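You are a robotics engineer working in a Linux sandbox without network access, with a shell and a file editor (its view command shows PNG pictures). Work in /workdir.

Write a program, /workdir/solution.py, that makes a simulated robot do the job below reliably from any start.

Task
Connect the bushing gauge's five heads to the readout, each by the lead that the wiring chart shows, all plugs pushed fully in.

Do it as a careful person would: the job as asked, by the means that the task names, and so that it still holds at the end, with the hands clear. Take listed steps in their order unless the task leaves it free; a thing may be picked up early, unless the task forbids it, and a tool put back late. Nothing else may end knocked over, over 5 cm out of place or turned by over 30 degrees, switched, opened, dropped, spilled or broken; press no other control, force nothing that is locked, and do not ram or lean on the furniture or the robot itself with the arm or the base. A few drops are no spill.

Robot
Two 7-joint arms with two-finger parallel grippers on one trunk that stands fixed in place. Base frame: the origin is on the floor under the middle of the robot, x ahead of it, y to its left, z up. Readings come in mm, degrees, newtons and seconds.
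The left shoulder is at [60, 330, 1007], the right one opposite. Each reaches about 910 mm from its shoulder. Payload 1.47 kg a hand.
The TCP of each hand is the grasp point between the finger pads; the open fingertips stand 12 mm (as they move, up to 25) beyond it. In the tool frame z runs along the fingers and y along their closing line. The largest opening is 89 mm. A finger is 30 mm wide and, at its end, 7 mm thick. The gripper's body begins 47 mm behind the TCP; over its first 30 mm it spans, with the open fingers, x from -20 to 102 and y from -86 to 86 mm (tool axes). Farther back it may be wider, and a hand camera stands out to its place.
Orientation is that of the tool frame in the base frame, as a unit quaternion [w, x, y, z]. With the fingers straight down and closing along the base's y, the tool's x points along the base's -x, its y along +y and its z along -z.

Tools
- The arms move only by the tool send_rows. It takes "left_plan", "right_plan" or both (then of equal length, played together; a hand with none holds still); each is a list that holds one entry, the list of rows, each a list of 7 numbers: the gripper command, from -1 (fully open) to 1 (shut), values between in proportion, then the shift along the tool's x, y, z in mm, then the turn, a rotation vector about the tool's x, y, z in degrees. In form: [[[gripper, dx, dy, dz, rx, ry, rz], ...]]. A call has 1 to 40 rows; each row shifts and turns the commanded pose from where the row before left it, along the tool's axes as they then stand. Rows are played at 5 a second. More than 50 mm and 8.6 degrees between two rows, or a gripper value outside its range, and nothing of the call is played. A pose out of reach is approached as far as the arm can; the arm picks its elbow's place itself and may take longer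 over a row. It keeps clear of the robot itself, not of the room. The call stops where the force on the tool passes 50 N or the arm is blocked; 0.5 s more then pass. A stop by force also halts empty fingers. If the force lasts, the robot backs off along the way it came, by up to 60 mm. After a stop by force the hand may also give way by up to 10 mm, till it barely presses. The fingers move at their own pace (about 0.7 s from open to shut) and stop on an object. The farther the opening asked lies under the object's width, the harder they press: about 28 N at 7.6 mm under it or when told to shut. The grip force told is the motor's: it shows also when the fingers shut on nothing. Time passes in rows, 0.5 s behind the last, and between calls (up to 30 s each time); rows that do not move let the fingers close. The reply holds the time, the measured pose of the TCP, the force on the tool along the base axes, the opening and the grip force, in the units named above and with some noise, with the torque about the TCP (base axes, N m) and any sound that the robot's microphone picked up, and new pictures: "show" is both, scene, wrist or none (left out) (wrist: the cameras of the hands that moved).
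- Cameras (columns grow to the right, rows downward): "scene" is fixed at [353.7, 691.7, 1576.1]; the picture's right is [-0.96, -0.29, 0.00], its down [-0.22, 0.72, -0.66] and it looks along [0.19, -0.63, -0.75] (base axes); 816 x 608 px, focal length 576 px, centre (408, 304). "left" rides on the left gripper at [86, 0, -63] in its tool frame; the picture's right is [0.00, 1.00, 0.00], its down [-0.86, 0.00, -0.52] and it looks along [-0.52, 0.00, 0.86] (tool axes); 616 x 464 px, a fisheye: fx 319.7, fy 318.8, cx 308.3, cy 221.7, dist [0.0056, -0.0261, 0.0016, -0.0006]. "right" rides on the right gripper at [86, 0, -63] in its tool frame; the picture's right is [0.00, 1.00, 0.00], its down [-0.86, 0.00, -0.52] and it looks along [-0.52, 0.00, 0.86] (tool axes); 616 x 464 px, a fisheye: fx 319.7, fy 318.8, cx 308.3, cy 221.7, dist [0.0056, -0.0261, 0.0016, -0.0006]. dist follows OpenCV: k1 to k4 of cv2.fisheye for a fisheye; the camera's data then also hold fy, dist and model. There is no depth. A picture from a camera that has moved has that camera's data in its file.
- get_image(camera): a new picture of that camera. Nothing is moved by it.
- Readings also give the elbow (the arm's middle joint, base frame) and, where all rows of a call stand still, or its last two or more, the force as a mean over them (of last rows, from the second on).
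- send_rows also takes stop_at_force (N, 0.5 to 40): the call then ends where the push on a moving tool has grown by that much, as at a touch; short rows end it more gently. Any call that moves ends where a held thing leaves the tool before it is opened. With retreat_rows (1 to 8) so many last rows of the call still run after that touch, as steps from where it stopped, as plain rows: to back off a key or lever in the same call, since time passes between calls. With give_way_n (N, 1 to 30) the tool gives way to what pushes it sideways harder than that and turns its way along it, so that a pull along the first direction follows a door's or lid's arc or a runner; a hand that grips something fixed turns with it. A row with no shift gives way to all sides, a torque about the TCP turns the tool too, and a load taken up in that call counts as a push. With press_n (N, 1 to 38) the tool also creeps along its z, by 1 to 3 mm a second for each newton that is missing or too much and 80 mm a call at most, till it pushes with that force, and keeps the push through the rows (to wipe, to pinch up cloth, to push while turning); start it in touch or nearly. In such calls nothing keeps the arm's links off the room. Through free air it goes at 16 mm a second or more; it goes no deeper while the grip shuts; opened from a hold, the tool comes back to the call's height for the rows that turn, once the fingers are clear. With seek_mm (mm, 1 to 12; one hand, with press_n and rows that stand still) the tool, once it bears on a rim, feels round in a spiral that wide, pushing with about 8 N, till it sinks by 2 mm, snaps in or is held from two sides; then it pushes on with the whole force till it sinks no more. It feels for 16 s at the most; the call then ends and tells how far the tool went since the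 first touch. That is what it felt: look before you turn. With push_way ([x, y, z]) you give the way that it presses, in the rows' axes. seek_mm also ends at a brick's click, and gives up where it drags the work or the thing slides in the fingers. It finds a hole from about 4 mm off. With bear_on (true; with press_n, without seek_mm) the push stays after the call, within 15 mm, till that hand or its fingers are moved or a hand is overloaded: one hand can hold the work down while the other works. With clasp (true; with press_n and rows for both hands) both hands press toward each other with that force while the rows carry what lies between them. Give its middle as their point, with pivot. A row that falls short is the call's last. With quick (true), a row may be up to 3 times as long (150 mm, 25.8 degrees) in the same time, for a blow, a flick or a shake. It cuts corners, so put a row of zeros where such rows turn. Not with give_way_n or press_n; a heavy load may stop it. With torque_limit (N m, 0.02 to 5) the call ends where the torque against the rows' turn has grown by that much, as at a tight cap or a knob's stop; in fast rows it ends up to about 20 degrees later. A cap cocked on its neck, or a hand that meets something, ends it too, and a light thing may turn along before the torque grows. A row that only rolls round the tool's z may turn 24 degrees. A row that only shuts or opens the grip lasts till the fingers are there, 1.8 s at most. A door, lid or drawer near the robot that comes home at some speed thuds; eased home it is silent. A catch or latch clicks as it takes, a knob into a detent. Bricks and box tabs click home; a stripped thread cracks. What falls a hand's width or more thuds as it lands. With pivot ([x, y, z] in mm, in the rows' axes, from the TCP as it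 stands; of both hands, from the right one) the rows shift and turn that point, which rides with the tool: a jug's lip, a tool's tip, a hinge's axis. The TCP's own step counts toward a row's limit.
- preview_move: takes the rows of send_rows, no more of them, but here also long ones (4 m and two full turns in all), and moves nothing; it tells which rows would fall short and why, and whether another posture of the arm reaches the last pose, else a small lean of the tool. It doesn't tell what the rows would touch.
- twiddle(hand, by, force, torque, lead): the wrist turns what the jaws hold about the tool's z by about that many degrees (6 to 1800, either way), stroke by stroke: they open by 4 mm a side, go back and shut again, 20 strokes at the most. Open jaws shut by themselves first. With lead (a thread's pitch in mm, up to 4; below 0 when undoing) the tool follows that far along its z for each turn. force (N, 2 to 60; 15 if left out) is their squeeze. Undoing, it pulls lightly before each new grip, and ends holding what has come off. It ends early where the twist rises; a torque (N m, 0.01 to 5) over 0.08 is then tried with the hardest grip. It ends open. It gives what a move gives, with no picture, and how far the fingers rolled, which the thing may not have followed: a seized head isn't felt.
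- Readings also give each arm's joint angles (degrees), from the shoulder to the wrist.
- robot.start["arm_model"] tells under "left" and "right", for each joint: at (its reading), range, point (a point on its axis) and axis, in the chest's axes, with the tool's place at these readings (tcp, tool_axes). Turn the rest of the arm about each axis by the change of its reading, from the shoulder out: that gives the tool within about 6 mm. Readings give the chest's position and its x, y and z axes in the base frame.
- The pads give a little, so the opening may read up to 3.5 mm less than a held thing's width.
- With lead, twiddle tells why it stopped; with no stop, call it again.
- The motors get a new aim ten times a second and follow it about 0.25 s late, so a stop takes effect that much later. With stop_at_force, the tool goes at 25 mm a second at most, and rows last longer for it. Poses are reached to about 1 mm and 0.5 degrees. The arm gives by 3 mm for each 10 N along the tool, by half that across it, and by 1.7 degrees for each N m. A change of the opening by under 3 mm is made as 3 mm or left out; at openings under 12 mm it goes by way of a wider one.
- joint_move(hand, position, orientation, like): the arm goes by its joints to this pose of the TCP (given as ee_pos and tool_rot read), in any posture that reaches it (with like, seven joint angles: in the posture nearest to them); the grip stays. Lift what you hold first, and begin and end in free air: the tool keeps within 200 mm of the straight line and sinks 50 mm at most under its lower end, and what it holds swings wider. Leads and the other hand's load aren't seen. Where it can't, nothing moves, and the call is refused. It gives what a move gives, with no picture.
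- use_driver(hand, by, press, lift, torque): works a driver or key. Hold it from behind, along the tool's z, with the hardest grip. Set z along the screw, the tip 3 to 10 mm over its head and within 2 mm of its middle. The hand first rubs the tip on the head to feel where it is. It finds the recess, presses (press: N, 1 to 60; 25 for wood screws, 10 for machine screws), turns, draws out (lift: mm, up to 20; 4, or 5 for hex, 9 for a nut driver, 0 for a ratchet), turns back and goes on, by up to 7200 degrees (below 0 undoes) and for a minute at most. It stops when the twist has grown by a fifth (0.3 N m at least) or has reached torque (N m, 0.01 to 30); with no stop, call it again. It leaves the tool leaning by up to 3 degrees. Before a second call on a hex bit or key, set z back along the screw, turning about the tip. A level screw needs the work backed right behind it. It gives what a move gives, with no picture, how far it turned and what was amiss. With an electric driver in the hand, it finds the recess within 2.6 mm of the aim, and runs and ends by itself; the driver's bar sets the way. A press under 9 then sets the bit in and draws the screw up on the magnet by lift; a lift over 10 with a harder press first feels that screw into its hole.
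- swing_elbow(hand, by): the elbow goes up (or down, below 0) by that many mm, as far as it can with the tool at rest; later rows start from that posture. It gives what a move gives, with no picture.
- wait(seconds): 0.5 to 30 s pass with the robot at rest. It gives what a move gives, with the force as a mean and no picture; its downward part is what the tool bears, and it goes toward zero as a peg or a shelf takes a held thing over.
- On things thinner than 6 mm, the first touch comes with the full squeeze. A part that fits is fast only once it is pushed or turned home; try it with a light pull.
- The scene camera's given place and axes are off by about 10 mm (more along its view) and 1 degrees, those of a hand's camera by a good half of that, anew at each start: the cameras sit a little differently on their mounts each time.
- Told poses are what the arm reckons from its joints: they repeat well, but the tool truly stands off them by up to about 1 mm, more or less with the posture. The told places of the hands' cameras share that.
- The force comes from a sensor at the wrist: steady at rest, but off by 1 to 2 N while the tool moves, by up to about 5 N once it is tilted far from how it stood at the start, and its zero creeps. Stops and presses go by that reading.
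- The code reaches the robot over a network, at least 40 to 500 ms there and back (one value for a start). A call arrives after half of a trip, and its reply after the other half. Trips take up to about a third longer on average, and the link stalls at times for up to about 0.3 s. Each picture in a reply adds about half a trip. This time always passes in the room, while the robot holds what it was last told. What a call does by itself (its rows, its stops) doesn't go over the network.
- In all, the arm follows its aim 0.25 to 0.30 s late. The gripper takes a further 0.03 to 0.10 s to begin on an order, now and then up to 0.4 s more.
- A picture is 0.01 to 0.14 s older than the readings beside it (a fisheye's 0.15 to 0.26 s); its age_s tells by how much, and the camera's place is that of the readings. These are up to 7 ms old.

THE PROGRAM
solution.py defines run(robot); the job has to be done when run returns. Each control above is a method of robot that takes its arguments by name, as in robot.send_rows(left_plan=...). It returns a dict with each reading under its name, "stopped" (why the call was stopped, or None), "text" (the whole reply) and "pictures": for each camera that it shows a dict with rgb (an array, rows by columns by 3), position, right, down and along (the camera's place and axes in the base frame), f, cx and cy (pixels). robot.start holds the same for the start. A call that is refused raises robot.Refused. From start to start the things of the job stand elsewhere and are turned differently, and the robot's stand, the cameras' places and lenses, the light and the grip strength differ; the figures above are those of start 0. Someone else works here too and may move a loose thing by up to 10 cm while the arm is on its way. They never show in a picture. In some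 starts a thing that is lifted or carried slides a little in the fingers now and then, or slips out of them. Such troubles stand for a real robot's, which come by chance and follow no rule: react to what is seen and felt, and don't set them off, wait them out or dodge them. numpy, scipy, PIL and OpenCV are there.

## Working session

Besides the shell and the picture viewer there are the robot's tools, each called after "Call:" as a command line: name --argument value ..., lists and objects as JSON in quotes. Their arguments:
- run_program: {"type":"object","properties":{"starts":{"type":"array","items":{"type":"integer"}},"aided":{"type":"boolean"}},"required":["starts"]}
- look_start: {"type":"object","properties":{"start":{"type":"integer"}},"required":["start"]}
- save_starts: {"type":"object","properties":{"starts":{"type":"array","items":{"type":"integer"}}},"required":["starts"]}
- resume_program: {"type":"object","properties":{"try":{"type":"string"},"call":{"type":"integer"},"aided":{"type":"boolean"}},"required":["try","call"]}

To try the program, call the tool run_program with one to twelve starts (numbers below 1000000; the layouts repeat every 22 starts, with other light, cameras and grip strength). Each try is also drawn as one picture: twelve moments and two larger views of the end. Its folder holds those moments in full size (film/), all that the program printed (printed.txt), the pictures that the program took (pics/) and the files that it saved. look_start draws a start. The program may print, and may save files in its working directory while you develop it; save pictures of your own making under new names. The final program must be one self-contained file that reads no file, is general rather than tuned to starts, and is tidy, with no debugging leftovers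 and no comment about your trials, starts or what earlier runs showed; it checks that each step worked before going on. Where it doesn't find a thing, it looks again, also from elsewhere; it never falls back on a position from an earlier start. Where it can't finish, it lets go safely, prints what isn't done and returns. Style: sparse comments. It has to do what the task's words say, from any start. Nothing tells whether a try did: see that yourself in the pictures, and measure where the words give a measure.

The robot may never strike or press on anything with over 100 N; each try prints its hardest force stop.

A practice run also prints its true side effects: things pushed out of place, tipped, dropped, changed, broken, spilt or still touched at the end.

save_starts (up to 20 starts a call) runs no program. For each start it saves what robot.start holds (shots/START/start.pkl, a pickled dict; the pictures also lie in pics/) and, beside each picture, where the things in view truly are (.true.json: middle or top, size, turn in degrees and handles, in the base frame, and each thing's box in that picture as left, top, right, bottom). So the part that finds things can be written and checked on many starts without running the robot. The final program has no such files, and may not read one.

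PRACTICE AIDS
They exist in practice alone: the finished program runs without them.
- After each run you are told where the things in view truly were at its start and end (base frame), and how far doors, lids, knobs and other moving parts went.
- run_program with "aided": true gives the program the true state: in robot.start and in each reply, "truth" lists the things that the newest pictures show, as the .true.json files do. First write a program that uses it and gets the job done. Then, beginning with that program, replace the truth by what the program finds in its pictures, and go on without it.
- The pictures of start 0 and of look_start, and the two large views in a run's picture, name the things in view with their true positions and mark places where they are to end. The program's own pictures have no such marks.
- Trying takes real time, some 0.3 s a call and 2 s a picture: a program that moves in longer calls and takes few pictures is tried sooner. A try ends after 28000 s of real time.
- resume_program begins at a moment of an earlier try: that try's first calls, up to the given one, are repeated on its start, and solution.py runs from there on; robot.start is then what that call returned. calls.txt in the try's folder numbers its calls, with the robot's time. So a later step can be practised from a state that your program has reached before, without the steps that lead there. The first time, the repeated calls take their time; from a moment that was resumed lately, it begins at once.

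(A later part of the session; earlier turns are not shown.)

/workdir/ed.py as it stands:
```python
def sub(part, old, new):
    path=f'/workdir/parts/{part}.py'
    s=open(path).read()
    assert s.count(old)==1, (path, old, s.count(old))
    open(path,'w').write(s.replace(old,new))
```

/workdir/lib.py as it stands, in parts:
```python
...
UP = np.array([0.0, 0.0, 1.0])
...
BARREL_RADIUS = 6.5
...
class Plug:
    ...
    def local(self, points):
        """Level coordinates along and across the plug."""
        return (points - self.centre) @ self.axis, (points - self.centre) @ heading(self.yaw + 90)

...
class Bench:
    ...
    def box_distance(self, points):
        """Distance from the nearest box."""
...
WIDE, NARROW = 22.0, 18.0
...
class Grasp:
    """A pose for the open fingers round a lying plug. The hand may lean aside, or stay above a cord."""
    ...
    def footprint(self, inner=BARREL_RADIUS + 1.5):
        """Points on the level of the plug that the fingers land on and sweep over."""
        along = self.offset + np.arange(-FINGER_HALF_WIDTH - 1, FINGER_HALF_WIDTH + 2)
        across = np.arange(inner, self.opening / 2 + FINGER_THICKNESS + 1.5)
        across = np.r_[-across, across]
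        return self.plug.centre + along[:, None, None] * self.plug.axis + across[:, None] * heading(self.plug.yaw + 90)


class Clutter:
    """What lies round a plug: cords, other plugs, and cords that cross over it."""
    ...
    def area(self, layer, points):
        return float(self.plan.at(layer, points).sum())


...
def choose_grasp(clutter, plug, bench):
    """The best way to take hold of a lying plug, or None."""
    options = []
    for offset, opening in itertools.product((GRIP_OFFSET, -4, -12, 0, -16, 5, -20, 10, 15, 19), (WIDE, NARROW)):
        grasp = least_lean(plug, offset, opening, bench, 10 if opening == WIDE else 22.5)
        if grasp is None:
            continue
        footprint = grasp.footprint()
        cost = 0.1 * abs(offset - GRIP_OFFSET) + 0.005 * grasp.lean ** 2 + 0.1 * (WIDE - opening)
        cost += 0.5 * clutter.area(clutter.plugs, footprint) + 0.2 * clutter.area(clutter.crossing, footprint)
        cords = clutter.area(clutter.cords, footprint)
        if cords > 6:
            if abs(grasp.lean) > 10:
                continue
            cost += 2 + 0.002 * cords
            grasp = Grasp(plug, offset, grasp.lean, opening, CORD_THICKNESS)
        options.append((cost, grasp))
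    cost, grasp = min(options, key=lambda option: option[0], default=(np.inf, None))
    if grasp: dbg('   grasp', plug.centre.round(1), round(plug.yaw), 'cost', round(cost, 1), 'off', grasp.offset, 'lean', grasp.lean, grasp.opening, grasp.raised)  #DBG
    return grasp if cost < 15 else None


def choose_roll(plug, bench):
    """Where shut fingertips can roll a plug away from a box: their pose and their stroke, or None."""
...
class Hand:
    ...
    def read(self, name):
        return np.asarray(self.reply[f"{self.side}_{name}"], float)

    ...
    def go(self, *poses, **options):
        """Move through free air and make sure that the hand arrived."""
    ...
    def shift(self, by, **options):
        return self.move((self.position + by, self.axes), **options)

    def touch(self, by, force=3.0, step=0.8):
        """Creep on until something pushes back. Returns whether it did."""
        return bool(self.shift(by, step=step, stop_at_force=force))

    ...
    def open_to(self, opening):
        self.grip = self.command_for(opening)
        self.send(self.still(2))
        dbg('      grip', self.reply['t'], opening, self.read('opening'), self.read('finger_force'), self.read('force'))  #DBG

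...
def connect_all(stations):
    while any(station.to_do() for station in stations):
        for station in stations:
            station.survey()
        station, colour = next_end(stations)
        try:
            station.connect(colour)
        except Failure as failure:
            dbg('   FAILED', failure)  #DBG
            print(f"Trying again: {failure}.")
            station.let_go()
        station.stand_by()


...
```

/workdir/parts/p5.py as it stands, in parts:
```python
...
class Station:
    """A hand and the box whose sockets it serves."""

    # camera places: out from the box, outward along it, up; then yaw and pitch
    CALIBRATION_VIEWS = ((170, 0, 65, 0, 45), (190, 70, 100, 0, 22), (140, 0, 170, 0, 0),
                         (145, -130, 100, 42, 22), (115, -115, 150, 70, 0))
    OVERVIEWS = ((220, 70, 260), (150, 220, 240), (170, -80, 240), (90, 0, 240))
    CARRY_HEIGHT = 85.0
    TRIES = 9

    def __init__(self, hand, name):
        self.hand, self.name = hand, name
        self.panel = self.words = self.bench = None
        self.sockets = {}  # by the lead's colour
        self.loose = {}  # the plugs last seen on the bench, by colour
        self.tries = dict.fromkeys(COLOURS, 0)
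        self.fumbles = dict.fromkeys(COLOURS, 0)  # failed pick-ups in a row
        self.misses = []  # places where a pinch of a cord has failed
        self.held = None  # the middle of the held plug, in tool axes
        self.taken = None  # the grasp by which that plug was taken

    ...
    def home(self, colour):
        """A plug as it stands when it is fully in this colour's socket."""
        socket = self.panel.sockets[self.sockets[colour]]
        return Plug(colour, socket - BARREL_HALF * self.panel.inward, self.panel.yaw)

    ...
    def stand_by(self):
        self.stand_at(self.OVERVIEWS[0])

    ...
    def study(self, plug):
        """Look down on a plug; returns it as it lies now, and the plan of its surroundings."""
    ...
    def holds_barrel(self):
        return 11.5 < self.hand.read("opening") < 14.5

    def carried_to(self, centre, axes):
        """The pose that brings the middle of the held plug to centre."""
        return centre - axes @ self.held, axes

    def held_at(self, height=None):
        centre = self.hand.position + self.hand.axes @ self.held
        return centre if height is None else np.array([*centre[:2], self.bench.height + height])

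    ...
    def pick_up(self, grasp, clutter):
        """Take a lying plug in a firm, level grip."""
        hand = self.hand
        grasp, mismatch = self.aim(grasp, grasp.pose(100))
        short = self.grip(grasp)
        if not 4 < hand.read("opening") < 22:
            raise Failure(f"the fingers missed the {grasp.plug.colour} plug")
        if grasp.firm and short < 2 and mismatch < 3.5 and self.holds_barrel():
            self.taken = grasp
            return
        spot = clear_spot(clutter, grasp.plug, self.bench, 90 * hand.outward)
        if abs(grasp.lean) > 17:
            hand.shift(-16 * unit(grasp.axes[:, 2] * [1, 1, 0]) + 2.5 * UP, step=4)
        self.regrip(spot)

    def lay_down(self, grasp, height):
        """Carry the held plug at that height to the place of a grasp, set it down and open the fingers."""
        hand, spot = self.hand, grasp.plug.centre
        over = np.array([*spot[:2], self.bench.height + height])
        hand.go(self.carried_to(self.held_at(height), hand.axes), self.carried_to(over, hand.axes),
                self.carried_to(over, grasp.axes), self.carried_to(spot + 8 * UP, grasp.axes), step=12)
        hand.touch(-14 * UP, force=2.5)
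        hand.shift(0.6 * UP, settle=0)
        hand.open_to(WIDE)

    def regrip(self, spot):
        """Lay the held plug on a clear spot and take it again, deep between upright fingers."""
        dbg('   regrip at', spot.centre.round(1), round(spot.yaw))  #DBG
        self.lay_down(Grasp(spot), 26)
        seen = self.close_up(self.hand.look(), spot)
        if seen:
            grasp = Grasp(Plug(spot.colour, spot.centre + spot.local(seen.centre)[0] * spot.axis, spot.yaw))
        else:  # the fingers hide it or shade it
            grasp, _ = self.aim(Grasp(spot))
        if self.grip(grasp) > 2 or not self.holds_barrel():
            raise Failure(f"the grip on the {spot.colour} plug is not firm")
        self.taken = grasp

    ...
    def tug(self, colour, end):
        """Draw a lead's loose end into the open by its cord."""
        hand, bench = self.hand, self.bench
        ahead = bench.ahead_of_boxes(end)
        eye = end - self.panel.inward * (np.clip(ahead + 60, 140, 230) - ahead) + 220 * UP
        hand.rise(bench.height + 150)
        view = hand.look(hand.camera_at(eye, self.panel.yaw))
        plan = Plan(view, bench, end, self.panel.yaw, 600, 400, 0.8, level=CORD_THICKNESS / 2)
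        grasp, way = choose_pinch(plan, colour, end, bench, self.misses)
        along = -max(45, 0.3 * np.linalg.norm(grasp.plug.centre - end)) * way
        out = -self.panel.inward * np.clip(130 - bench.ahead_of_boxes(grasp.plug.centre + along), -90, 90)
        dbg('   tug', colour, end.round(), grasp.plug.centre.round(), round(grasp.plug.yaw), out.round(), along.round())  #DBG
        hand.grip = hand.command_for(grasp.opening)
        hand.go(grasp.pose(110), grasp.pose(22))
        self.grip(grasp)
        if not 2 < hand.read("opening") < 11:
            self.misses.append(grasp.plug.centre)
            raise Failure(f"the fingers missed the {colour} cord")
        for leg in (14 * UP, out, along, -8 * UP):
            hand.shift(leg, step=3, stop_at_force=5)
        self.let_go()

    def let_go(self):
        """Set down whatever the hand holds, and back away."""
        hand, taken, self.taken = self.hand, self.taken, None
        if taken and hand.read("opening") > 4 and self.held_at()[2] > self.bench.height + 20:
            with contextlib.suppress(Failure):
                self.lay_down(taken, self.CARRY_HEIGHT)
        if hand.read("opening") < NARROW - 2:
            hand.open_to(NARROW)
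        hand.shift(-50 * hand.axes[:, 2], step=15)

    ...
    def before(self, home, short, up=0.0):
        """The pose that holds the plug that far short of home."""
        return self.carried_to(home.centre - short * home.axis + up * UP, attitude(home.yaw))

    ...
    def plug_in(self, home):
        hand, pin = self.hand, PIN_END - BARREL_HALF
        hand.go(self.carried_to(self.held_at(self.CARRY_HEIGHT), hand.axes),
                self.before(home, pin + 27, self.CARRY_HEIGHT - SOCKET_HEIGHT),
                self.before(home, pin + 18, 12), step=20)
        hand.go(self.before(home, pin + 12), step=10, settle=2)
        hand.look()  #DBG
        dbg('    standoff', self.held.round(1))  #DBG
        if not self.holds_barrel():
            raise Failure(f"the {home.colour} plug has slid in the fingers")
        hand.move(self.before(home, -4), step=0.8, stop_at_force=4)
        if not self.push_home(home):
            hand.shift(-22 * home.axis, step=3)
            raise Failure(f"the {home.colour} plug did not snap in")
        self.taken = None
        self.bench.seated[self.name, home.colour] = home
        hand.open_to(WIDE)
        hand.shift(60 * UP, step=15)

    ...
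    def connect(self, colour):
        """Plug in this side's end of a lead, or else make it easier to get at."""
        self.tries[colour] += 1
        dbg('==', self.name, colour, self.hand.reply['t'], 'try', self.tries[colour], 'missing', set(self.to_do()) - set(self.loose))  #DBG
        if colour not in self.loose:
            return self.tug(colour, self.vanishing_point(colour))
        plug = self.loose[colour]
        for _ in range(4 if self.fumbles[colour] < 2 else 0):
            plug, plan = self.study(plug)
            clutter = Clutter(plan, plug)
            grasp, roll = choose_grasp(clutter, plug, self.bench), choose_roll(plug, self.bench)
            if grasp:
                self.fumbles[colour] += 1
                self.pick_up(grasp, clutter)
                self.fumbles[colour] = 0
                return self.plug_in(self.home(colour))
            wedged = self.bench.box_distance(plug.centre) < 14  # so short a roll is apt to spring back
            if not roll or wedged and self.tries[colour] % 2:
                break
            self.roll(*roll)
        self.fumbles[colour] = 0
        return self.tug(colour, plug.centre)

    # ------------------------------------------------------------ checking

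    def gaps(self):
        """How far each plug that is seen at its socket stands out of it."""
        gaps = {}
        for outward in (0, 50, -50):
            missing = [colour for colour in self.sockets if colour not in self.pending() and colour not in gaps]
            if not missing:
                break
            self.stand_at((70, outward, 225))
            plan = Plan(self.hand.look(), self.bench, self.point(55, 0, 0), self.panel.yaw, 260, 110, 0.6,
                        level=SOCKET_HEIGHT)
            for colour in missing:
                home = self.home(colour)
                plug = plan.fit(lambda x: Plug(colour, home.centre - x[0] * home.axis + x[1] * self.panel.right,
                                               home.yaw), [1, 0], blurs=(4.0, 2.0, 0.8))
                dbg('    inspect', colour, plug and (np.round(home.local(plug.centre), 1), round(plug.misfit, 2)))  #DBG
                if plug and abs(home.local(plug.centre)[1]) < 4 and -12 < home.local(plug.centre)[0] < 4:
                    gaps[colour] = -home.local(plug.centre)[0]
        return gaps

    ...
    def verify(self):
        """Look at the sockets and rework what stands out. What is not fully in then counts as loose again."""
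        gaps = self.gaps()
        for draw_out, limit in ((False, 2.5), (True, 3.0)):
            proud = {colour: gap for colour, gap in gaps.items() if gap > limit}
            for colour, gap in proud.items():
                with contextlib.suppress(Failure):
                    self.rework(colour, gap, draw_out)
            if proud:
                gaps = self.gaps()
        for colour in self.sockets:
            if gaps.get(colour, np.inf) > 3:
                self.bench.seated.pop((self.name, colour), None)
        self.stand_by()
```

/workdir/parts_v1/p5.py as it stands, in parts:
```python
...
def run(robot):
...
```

```bash
cd /workdir && cp -r parts parts_v4 && python - <<'E'
from ed import sub
# A
sub('p2b','''        cost += 0.5 * clutter.area(clutter.plugs, footprint) + 0.2 * clutter.area(clutter.crossing, footprint)
''','''        cost += 0.5 * clutter.area(clutter.plugs, footprint) + 0.2 * clutter.area(clutter.crossing, grasp.footprint(1))
''')
# B
sub('p5','''    CARRY_HEIGHT = 85.0
    TRIES = 9
''','''    CARRY_HEIGHT = 85.0
    SNAG = 4.0  # a caught cord must stop the hand before it can pull a seated plug out
    TRIES = 12
''')
sub('p5','''  # failed pick-ups in a row
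''','''  # failed tries in a row
        self.flush = {}  # the gap that each plug showed when it had just been pushed home
''')
sub('p5','''        if grasp.firm and short < 2 and mismatch < 3.5 and self.holds_barrel():
            self.taken = grasp
            return
''','''        self.taken = grasp
        if grasp.firm and short < 2 and mismatch < 3.5 and self.holds_barrel():
            return
''')
sub('p5','''    def lay_down(self, grasp, height):''','''    def lay_down(self, grasp, height, **options):''')
sub('p5','''self.carried_to(spot + 8 * UP, grasp.axes), step=12)
        hand.touch(-14 * UP, force=2.5)
        hand.shift(0.6 * UP, settle=0)
        hand.open_to(WIDE)
''','''self.carried_to(spot + 8 * UP, grasp.axes), step=12, **options)
        hand.touch(-14 * UP, force=2.5)
        hand.shift(0.6 * UP, settle=0)
        hand.open_to(grasp.opening)
        self.taken = None
''')
sub('p5','''        self.lay_down(Grasp(spot), 26)
''','''        self.lay_down(Grasp(spot), 26, stop_at_force=self.SNAG)
''')
sub('p5','''        if taken and hand.read("opening") > 4 and self.held_at()[2] > self.bench.height + 20:
            with contextlib.suppress(Failure):
                self.lay_down(taken, self.CARRY_HEIGHT)
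''','''        if taken and hand.read("opening") > 4 and self.held_at()[2] > self.bench.height + 14:
            height = self.held_at()[2] - self.bench.height
            with contextlib.suppress(Failure):
                near = np.linalg.norm(self.held_at(BARREL_RADIUS) - taken.plug.centre) < 20
                self.lay_down(taken, height if near or height < 30 else self.CARRY_HEIGHT)
''')
sub('p5','''                self.before(home, pin + 18, 12), step=20)
        hand.go(self.before(home, pin + 12), step=10, settle=2)
''','''                self.before(home, pin + 18, 12), self.before(home, pin + 12),
                step=20, settle=2, stop_at_force=self.SNAG)
''')
# D
sub('p5','''        if not 2 < hand.read("opening") < 11:''','''        if not 0.8 < hand.read("opening") < 11:''')
sub('p5','''        along = -max(45, 0.3 * np.linalg.norm(grasp.plug.centre - end)) * way
''','''        along = -(max(40, 0.3 * np.linalg.norm(grasp.plug.centre - end)) + 5 * self.tries[colour]) * way
''')
s=open('parts/p5.py').read()
a=s.index('        plug = self.loose[colour]\n'); b=s.index('    # ------------------------------------------------------------ checking')
s=s[:a]+'''        plug = self.loose[colour]
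        self.fumbles[colour] += 1
        for _ in range(4 if self.fumbles[colour] <= 2 else 0):
            plug, plan = self.study(plug)
            clutter = Clutter(plan, plug)
            grasp, roll = choose_grasp(clutter, plug, self.bench), choose_roll(plug, self.bench)
            if grasp:
                self.pick_up(grasp, clutter)
                return self.plug_in(self.home(colour))
            wedged = self.bench.box_distance(plug.centre) < 14  # so short a roll is apt to spring back
            if not roll or wedged and self.tries[colour] % 2:
                break
            self.roll(*roll)
        self.fumbles[colour] = 0
        return self.tug(colour, plug.centre)

'''+s[b:]
open('parts/p5.py','w').write(s)
sub('p5','''        self.bench.seated[self.name, home.colour] = home
''','''        self.fumbles[home.colour] = 0
        self.bench.seated[self.name, home.colour] = home
''')
# C
sub('p5','''                    gaps[colour] = -home.local(plug.centre)[0]
''','''                    gap = -home.local(plug.centre)[0]
                    gaps[colour] = gap - self.flush.setdefault(colour, min(gap, 1.0))
''')
sub('p5','''((False, 2.5), (True, 3.0))''','''((False, 1.3), (True, 2.5))''')
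sub('p5','''            if gaps.get(colour, np.inf) > 3:''','''            if gaps.get(colour, np.inf) > 2.5:''')
sub('p6','''            station.let_go()
        station.stand_by()
''','''            station.let_go()
        station.verify()
''')
E
./mk; cat > odd.py <<'E'
import subprocess,sys,re
for d in sys.argv[1:]:
    out=subprocess.run(['python','check.py',d],capture_output=True,text=True).stdout.split('\n')
    seen={}
    for l in out[1:]:
        ft=[float(x) for x in re.findall(r' ft(\S+)',l)]
        ins=re.findall(r' i:(\w)(\S+)',l)
        if re.search(r'FAILED|STOPPED|seek|push30|push again|JOINT|MISSING|tug|close None',l) or any(not 4.5<f<12.5 for f in ft) or any(x=='None' or abs(float(x))>1.8 for _,x in ins):
            print(d[5:],l[:250])
E
```

```text
(no output)
```

Call:
run_program --starts '[1,23,67,10]'

```text
start 1: the program ran to its end; ended at 751 s after 308 calls; force stops 0; side effects: none; picture: runs/033_start1/film.png
truly, at the start (base frame, mm): yellow lead middle [564.0, 23.0, 743.0]; yellow plug middle [606.0, 314.0, 746.0], turned 169.0 degrees; yellow plug middle [521.0, -268.0, 746.0], turned 7.0 degrees; red lead middle [450.0, 158.0, 743.0]; red plug middle [468.0, 452.0, 746.0], turned -7.0 degrees; red plug middle [434.0, -136.0, 746.0], turned 177.0 degrees; blue lead middle [568.0, 144.0, 743.0]; blue plug middle [559.0, 438.0, 746.0], turned 0.0 degrees; blue plug middle [566.0, -149.0, 746.0], turned 177.0 degrees; white lead middle [488.0, 23.0, 743.0]; white plug middle [523.0, 309.0, 746.0], turned -171.0 degrees; white plug middle [435.0, -262.0, 746.0], turned -9.0 degrees; green lead middle [477.0, 62.0, 743.0]; green plug middle [472.0, 354.0, 746.0], turned 176.0 degrees; green plug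 middle [482.0, -231.0, 746.0], turned -4.0 degrees; master bushing middle [728.0, 260.0, 831.0], turned -90.0 degrees
truly, at the end (base frame, mm): yellow lead middle [506.0, 150.0, 761.0]; yellow plug middle [624.0, 350.0, 780.0], turned -92.0 degrees; yellow plug middle [625.0, -15.0, 780.0], turned 148.0 degrees; red lead middle [510.0, 107.0, 763.0]; red plug middle [625.0, 305.0, 780.0], turned -87.0 degrees; red plug middle [625.0, -105.0, 780.0], turned -95.0 degrees; blue lead middle [499.0, 183.0, 767.0]; blue plug middle [625.0, 260.0, 780.0], turned -89.0 degrees; blue plug middle [625.0, 30.0, 780.0], turned -92.0 degrees; white lead middle [499.0, 33.0, 757.0]; white plug middle [625.0, 215.0, 780.0], turned -91.0 degrees; white plug middle [625.0, -150.0, 780.0], turned -94.0 degrees; green lead middle [485.0, 57.0, 755.0]; green plug middle [625.0, 170.0, 780.0], turned -88.0 degrees; green plug middle [625.0, -60.0, 780.0], turned 93.0 degrees; master bushing middle [728.0, 260.0, 831.0], turned -90.0 degrees
Trying again: the left hand was stopped in row 12 (left hand): the force on the tool changed by as much as was asked; the commanded pose now lies on the row's line, as far along as the tool got.
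All five leads are connected.

start 23: the program ran to its end; ended at 788 s after 289 calls; force stops 0; side effects: none; picture: runs/033_start23/film.png
truly, at the start (base frame, mm): yellow lead middle [564.0, 23.0, 743.0]; yellow plug middle [606.0, 314.0, 746.0], turned 169.0 degrees; yellow plug middle [521.0, -268.0, 746.0], turned 7.0 degrees; red lead middle [450.0, 158.0, 743.0]; red plug middle [468.0, 452.0, 746.0], turned -7.0 degrees; red plug middle [434.0, -136.0, 746.0], turned 177.0 degrees; blue lead middle [568.0, 144.0, 743.0]; blue plug middle [559.0, 438.0, 746.0], turned 0.0 degrees; blue plug middle [566.0, -149.0, 746.0], turned 177.0 degrees; white lead middle [488.0, 23.0, 743.0]; white plug middle [523.0, 309.0, 746.0], turned -171.0 degrees; white plug middle [435.0, -262.0, 746.0], turned -9.0 degrees; green lead middle [477.0, 62.0, 743.0]; green plug middle [472.0, 354.0, 746.0], turned 176.0 degrees; green plug middle [482.0, -231.0, 746.0], turned -4.0 degrees; master bushing middle [728.0, 260.0, 831.0], turned -90.0 degrees
truly, at the end (base frame, mm): yellow lead middle [509.0, 149.0, 755.0]; yellow plug middle [625.0, 350.0, 780.0], turned -88.0 degrees; yellow plug middle [625.0, -15.0, 780.0], turned -94.0 degrees; red lead middle [511.0, 100.0, 763.0]; red plug middle [625.0, 305.0, 780.0], turned 88.0 degrees; red plug middle [625.0, -105.0, 780.0], turned 90.0 degrees; blue lead middle [490.0, 184.0, 756.0]; blue plug middle [625.0, 260.0, 780.0], turned -89.0 degrees; blue plug middle [625.0, 30.0, 780.0], turned -92.0 degrees; white lead middle [500.0, 37.0, 757.0]; white plug middle [625.0, 215.0, 780.0], turned -89.0 degrees; white plug middle [625.0, -150.0, 780.0], turned -85.0 degrees; green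 lead middle [483.0, 57.0, 755.0]; green plug middle [625.0, 170.0, 780.0], turned -89.0 degrees; green plug middle [625.0, -60.0, 780.0], turned 94.0 degrees; master bushing middle [728.0, 260.0, 831.0], turned -90.0 degrees
All five leads are connected.

start 67: the program ran to its end; ended at 790 s after 321 calls; force stops 0; side effects: none; picture: runs/033_start67/film.png
truly, at the start (base frame, mm): yellow lead middle [564.0, 23.0, 743.0]; yellow plug middle [606.0, 314.0, 746.0], turned 169.0 degrees; yellow plug middle [521.0, -268.0, 746.0], turned 7.0 degrees; red lead middle [450.0, 158.0, 743.0]; red plug middle [468.0, 452.0, 746.0], turned -7.0 degrees; red plug middle [434.0, -136.0, 746.0], turned 177.0 degrees; blue lead middle [568.0, 144.0, 743.0]; blue plug middle [559.0, 438.0, 746.0], turned 0.0 degrees; blue plug middle [566.0, -149.0, 746.0], turned 177.0 degrees; white lead middle [488.0, 23.0, 743.0]; white plug middle [523.0, 309.0, 746.0], turned -171.0 degrees; white plug middle [435.0, -262.0, 746.0], turned -9.0 degrees; green lead middle [477.0, 62.0, 743.0]; green plug middle [472.0, 354.0, 746.0], turned 176.0 degrees; green plug middle [482.0, -231.0, 746.0], turned -4.0 degrees; master bushing middle [728.0, 260.0, 831.0], turned -90.0 degrees
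truly, at the end (base frame, mm): yellow lead middle [505.0, 153.0, 756.0]; yellow plug middle [625.0, 350.0, 780.0], turned -85.0 degrees; yellow plug middle [625.0, -15.0, 780.0], turned 106.0 degrees; red lead middle [510.0, 99.0, 764.0]; red plug middle [625.0, 305.0, 780.0], turned -89.0 degrees; red plug middle [625.0, -105.0, 780.0], turned 94.0 degrees; blue lead middle [485.0, 175.0, 756.0]; blue plug middle [625.0, 260.0, 780.0], turned -89.0 degrees; blue plug middle [625.0, 30.0, 780.0], turned -99.0 degrees; white lead middle [501.0, 24.0, 757.0]; white plug middle [625.0, 215.0, 780.0], turned 101.0 degrees; white plug middle [625.0, -150.0, 780.0], turned 94.0 degrees; green lead middle [482.0, 46.0, 755.0]; green plug middle [625.0, 170.0, 780.0], turned -86.0 degrees; green plug middle [625.0, -60.0, 780.0], turned -94.0 degrees; master bushing middle [728.0, 260.0, 831.0], turned -90.0 degrees
All five leads are connected.

start 10: the program ran to its end; ended at 1131 s after 488 calls; force stops 2, the hardest at 68 N; side effects: none; picture: runs/033_start10/film.png
truly, at the start (base frame, mm): yellow lead middle [472.0, -199.0, 743.0]; yellow plug middle [484.0, 96.0, 746.0], turned 175.0 degrees; yellow plug middle [461.0, -493.0, 746.0], turned 8.0 degrees; red lead middle [434.0, -53.0, 743.0]; red plug middle [426.0, 242.0, 746.0], turned 19.0 degrees; red plug middle [442.0, -348.0, 746.0], turned 5.0 degrees; blue lead middle [571.0, -141.0, 744.0]; blue plug middle [603.0, 152.0, 746.0], turned 175.0 degrees; blue plug middle [553.0, -435.0, 746.0], turned 3.0 degrees; white lead middle [542.0, -6.0, 743.0]; white plug middle [563.0, 286.0, 746.0], turned 175.0 degrees; white plug middle [512.0, -297.0, 746.0], turned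 -4.0 degrees; green lead middle [539.0, -33.0, 743.0]; green plug middle [474.0, 252.0, 746.0], turned -170.0 degrees; green plug middle [608.0, -317.0, 746.0], turned 19.0 degrees; master bushing middle [728.0, 110.0, 831.0], turned -90.0 degrees
truly, at the end (base frame, mm): yellow lead middle [506.0, -4.0, 760.0]; yellow plug middle [624.0, 199.0, 780.0], turned 92.0 degrees; yellow plug middle [625.0, -165.0, 780.0], turned 6.0 degrees; red lead middle [510.0, -45.0, 757.0]; red plug middle [624.0, 154.0, 779.0], turned 42.0 degrees; red plug middle [624.0, -254.0, 780.0], turned 92.0 degrees; blue lead middle [491.0, -19.0, 752.0]; blue plug middle [625.0, 110.0, 779.0], turned -83.0 degrees; blue plug middle [625.0, -120.0, 780.0], turned -92.0 degrees; white lead middle [550.0, 94.0, 758.0]; white plug middle [625.0, 65.0, 780.0], turned 92.0 degrees; white plug middle [474.0, -7.0, 747.0], turned 173.0 degrees; green lead middle [521.0, -39.0, 755.0]; green plug middle [624.0, 20.0, 779.0], turned -87.0 degrees; green plug middle [625.0, -210.0, 780.0], turned 94.0 degrees; master bushing middle [728.0, 110.0, 831.0], turned -90.0 degrees
Trying again: the fingers missed the white cord.
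Trying again: the fingers missed the white cord.
Trying again: the right hand was stopped in row 4 (right hand): the force on the tool changed by as much as was asked; the commanded pose now lies on the row's line, as far along as the tool got.
Trying again: the fingers missed the white plug.
Trying again: the right hand was stopped in row 6 (right hand): the force on the tool changed by as much as was asked; the commanded pose now lies on the row's line, as far along as the tool got.
Trying again: the right hand did not reach [506. 141. 787.].
Trying again: the right hand did not reach [504. 138. 787.].
Not plugged in: the white lead at the readout.
```

```bash
cd /workdir && ls && python check.py runs/033_start10 | head -150
```

```text
__pycache__
build.py
check.py
ed.py
geo.py
kin.py
lib.py
mk
mont.py
odd.py
off.py
parts
parts_v1
parts_v2
parts_v3
parts_v4
pic.py
pics
pt.py
res.py
runs
shots
solution.py
start0
t1.py
t10.py
t11.py
t12.py
t13.py
t14.py
t2.py
t3.py
t4.py
t5.py
t6.py
t7.py
t8.py
t9.py
truth.py
v
wall.py
xlib.py
##### runs/033_start10
r-green 93.6 (608,-317,288) c2.3 o-12 l17.5 r0.0 regrip ft7.8 i:g0.4
g-blue 162.8 (601,152,85) c1.5 o-8.0 l-15.0 r0.0 regrip ft6.9 i:b0.5
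g-green 231.5 (472,230,107) ft7.0 i:b0.4 i:g0.4
g-red 289.2 (426,242,91) ft7.3 i:r-0. i:b0.2 i:g0.3
r-blue 343.6 (548,-393,275) ft8.7 i:b0.5 i:g0.4
r-yellow 400.1 (461,-492,268) ft7.6 i:y-0. i:b0.5 i:g0.
g-yellow 458.1 (477,87,82) c14.7 o19 l0.0 r4.6 regrip ft5.6 i:y-0.4 i:r-0.6 i:b-0.3 i:g-0.2
g-white 527.6 (564,314,103) ft8.9 i:y0.2 i:r-0. i:b0.4 i:w1. i:g0.5
r-red 583.9 (455,-271,255) ft9.8 i:y0.4 i:r0. i:b0.6 i:g0.3
r-white 631.8 (510,-177,318) c68.3 o19 l0.0 r4.6 [tug white [ 510. -177.  747.] [551.  28. 747.] -132 [-87.  -0.  -0.] [45. 50.  0.]] short5.0/w0.0 [FAILED the fingers missed the white cord] i:y0.1 i:r0.2 i:b0.6 i:g0.1
r-white 665.9 (510,-177,317) c70.7 o19 l0.0 r4.6 [tug white [ 510. -177.  747.] [530.   6. 747.] -156 [-80.  -0.  -0.] [60. 27.  0.]] short4.2/w0.0 [FAILED the fingers missed the white cord] i:y0.4 i:r0.3 i:b0.7 i:g0.4
r-white 699.9 (509,-176,318) c60.0 o19 l0.0 r4.6 [tug white [ 509. -176.  747.] [430. -81. 747.] -78 [90.  0.  0.] [-11.  54.   0.]] short0.1/w3.6 i:y0.1 i:r-0. i:b0.5 i:g0.3
r-white 746.3 (504,-162,282) c2.8 o-8.0 l0.0 r4.6 regrip [FAILED the right hand was stopped in row 4 (right hand): the force on the tool changed by as much as was asked] i:y0.2 i:r0.1 i:b0.2 i:g0.3
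r-white 780.9 (502,-162,282) c85.0 o19 l0.0 r4.6 [tug white [ 502. -163.  747.] [556.   2. 747.] 24 [-90.  -0.  -0.] [70. 31.  0.]] short0.2/w3.6 i:y0.3 i:r0. i:b0.2 i:g0.1
r-white 826.7 (493,-142,277) c2.8 o-8.0 l0.0 r4.6 short2.8/w2.9 [FAILED the fingers missed the white plug] i:y0.1 i:r-0. i:b0.3 i:g0.1
r-white 853.5 (492,-143,277) c2.7 o-8.0 l0.0 r4.6 short2.5/w12.4 regrip [FAILED the right hand was stopped in row 6 (right hand): the force on the tool changed by as much as was asked] i:y0.1 i:r-0.7 i:b0.1 i:g0.1
r-white 888.9 [tug white [ 491. -141.  747.] [504.   3. 747.] -138 [-57.  -0.  -0.] [62. 56.  0.]] short0.1/w3.6 i:y0.1 i:r-0.6 i:b0.3 i:g0.3
r-white 932.3 (446,-77,251) c28.3 o19 l0.0 r4.6 [tug white [446. -77. 747.] [507.  58. 747.] -156 [-80.  -0.  -0.] [82. 36.  0.]] short0.0/w3.1 i:y0.1 i:r-0.8 i:b0.2 i:g0.
r-white 983.8 (447,-58,241) c27.9 o19 l0.0 r4.6 [tug white [447. -58. 747.] [493.  38. 747.] -102 [-2. -0. -0.] [19. 88.  0.]] short0.2/w2.9 [JOINT MOVE REFUSED it found no way there; nothing moved] i:y0.3 i:r-0.7 i:b0.4 i:g0.3
r-white 1034.6 (473,-6,263) c26.7 o19 l0.0 r4.6 [tug white [473.  -7. 747.] [506. 141. 747.] -126 [-56.  -0.  -0.] [59. 81.  0.]] [FAILED the right hand did not reach [506. 141. 787.]] i:y0.3 i:r-0.7 i:b0.3 i:g0.1
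r-white 1061.3 (474,-7,263) c27.6 o19 l0.0 r4.6 [tug white [474.  -7. 747.] [504. 138. 747.] -120 [-47.  -0.  -0.] [52. 90.  0.]] [FAILED the right hand did not reach [504. 138. 787.]] [JOINT MOVE REFUSED it found no way there; nothing moved] [JOINT MOVE REFUSED it found no way there; nothing moved] i:yNone i:rNone i:b-0.9 i:gNone i:y-0. i:r-0.8 i:g-0.1 [push again blue 1.4 False] i:y0.1 i:r-0.7 i:b0.5 i:g0.1 i:y-0.1 i:r-0.4 i:b0.2 i:w0.6 i:g-0.4 i:y0.1 i:r-0.6 i:b0.6 i:g0.3
```

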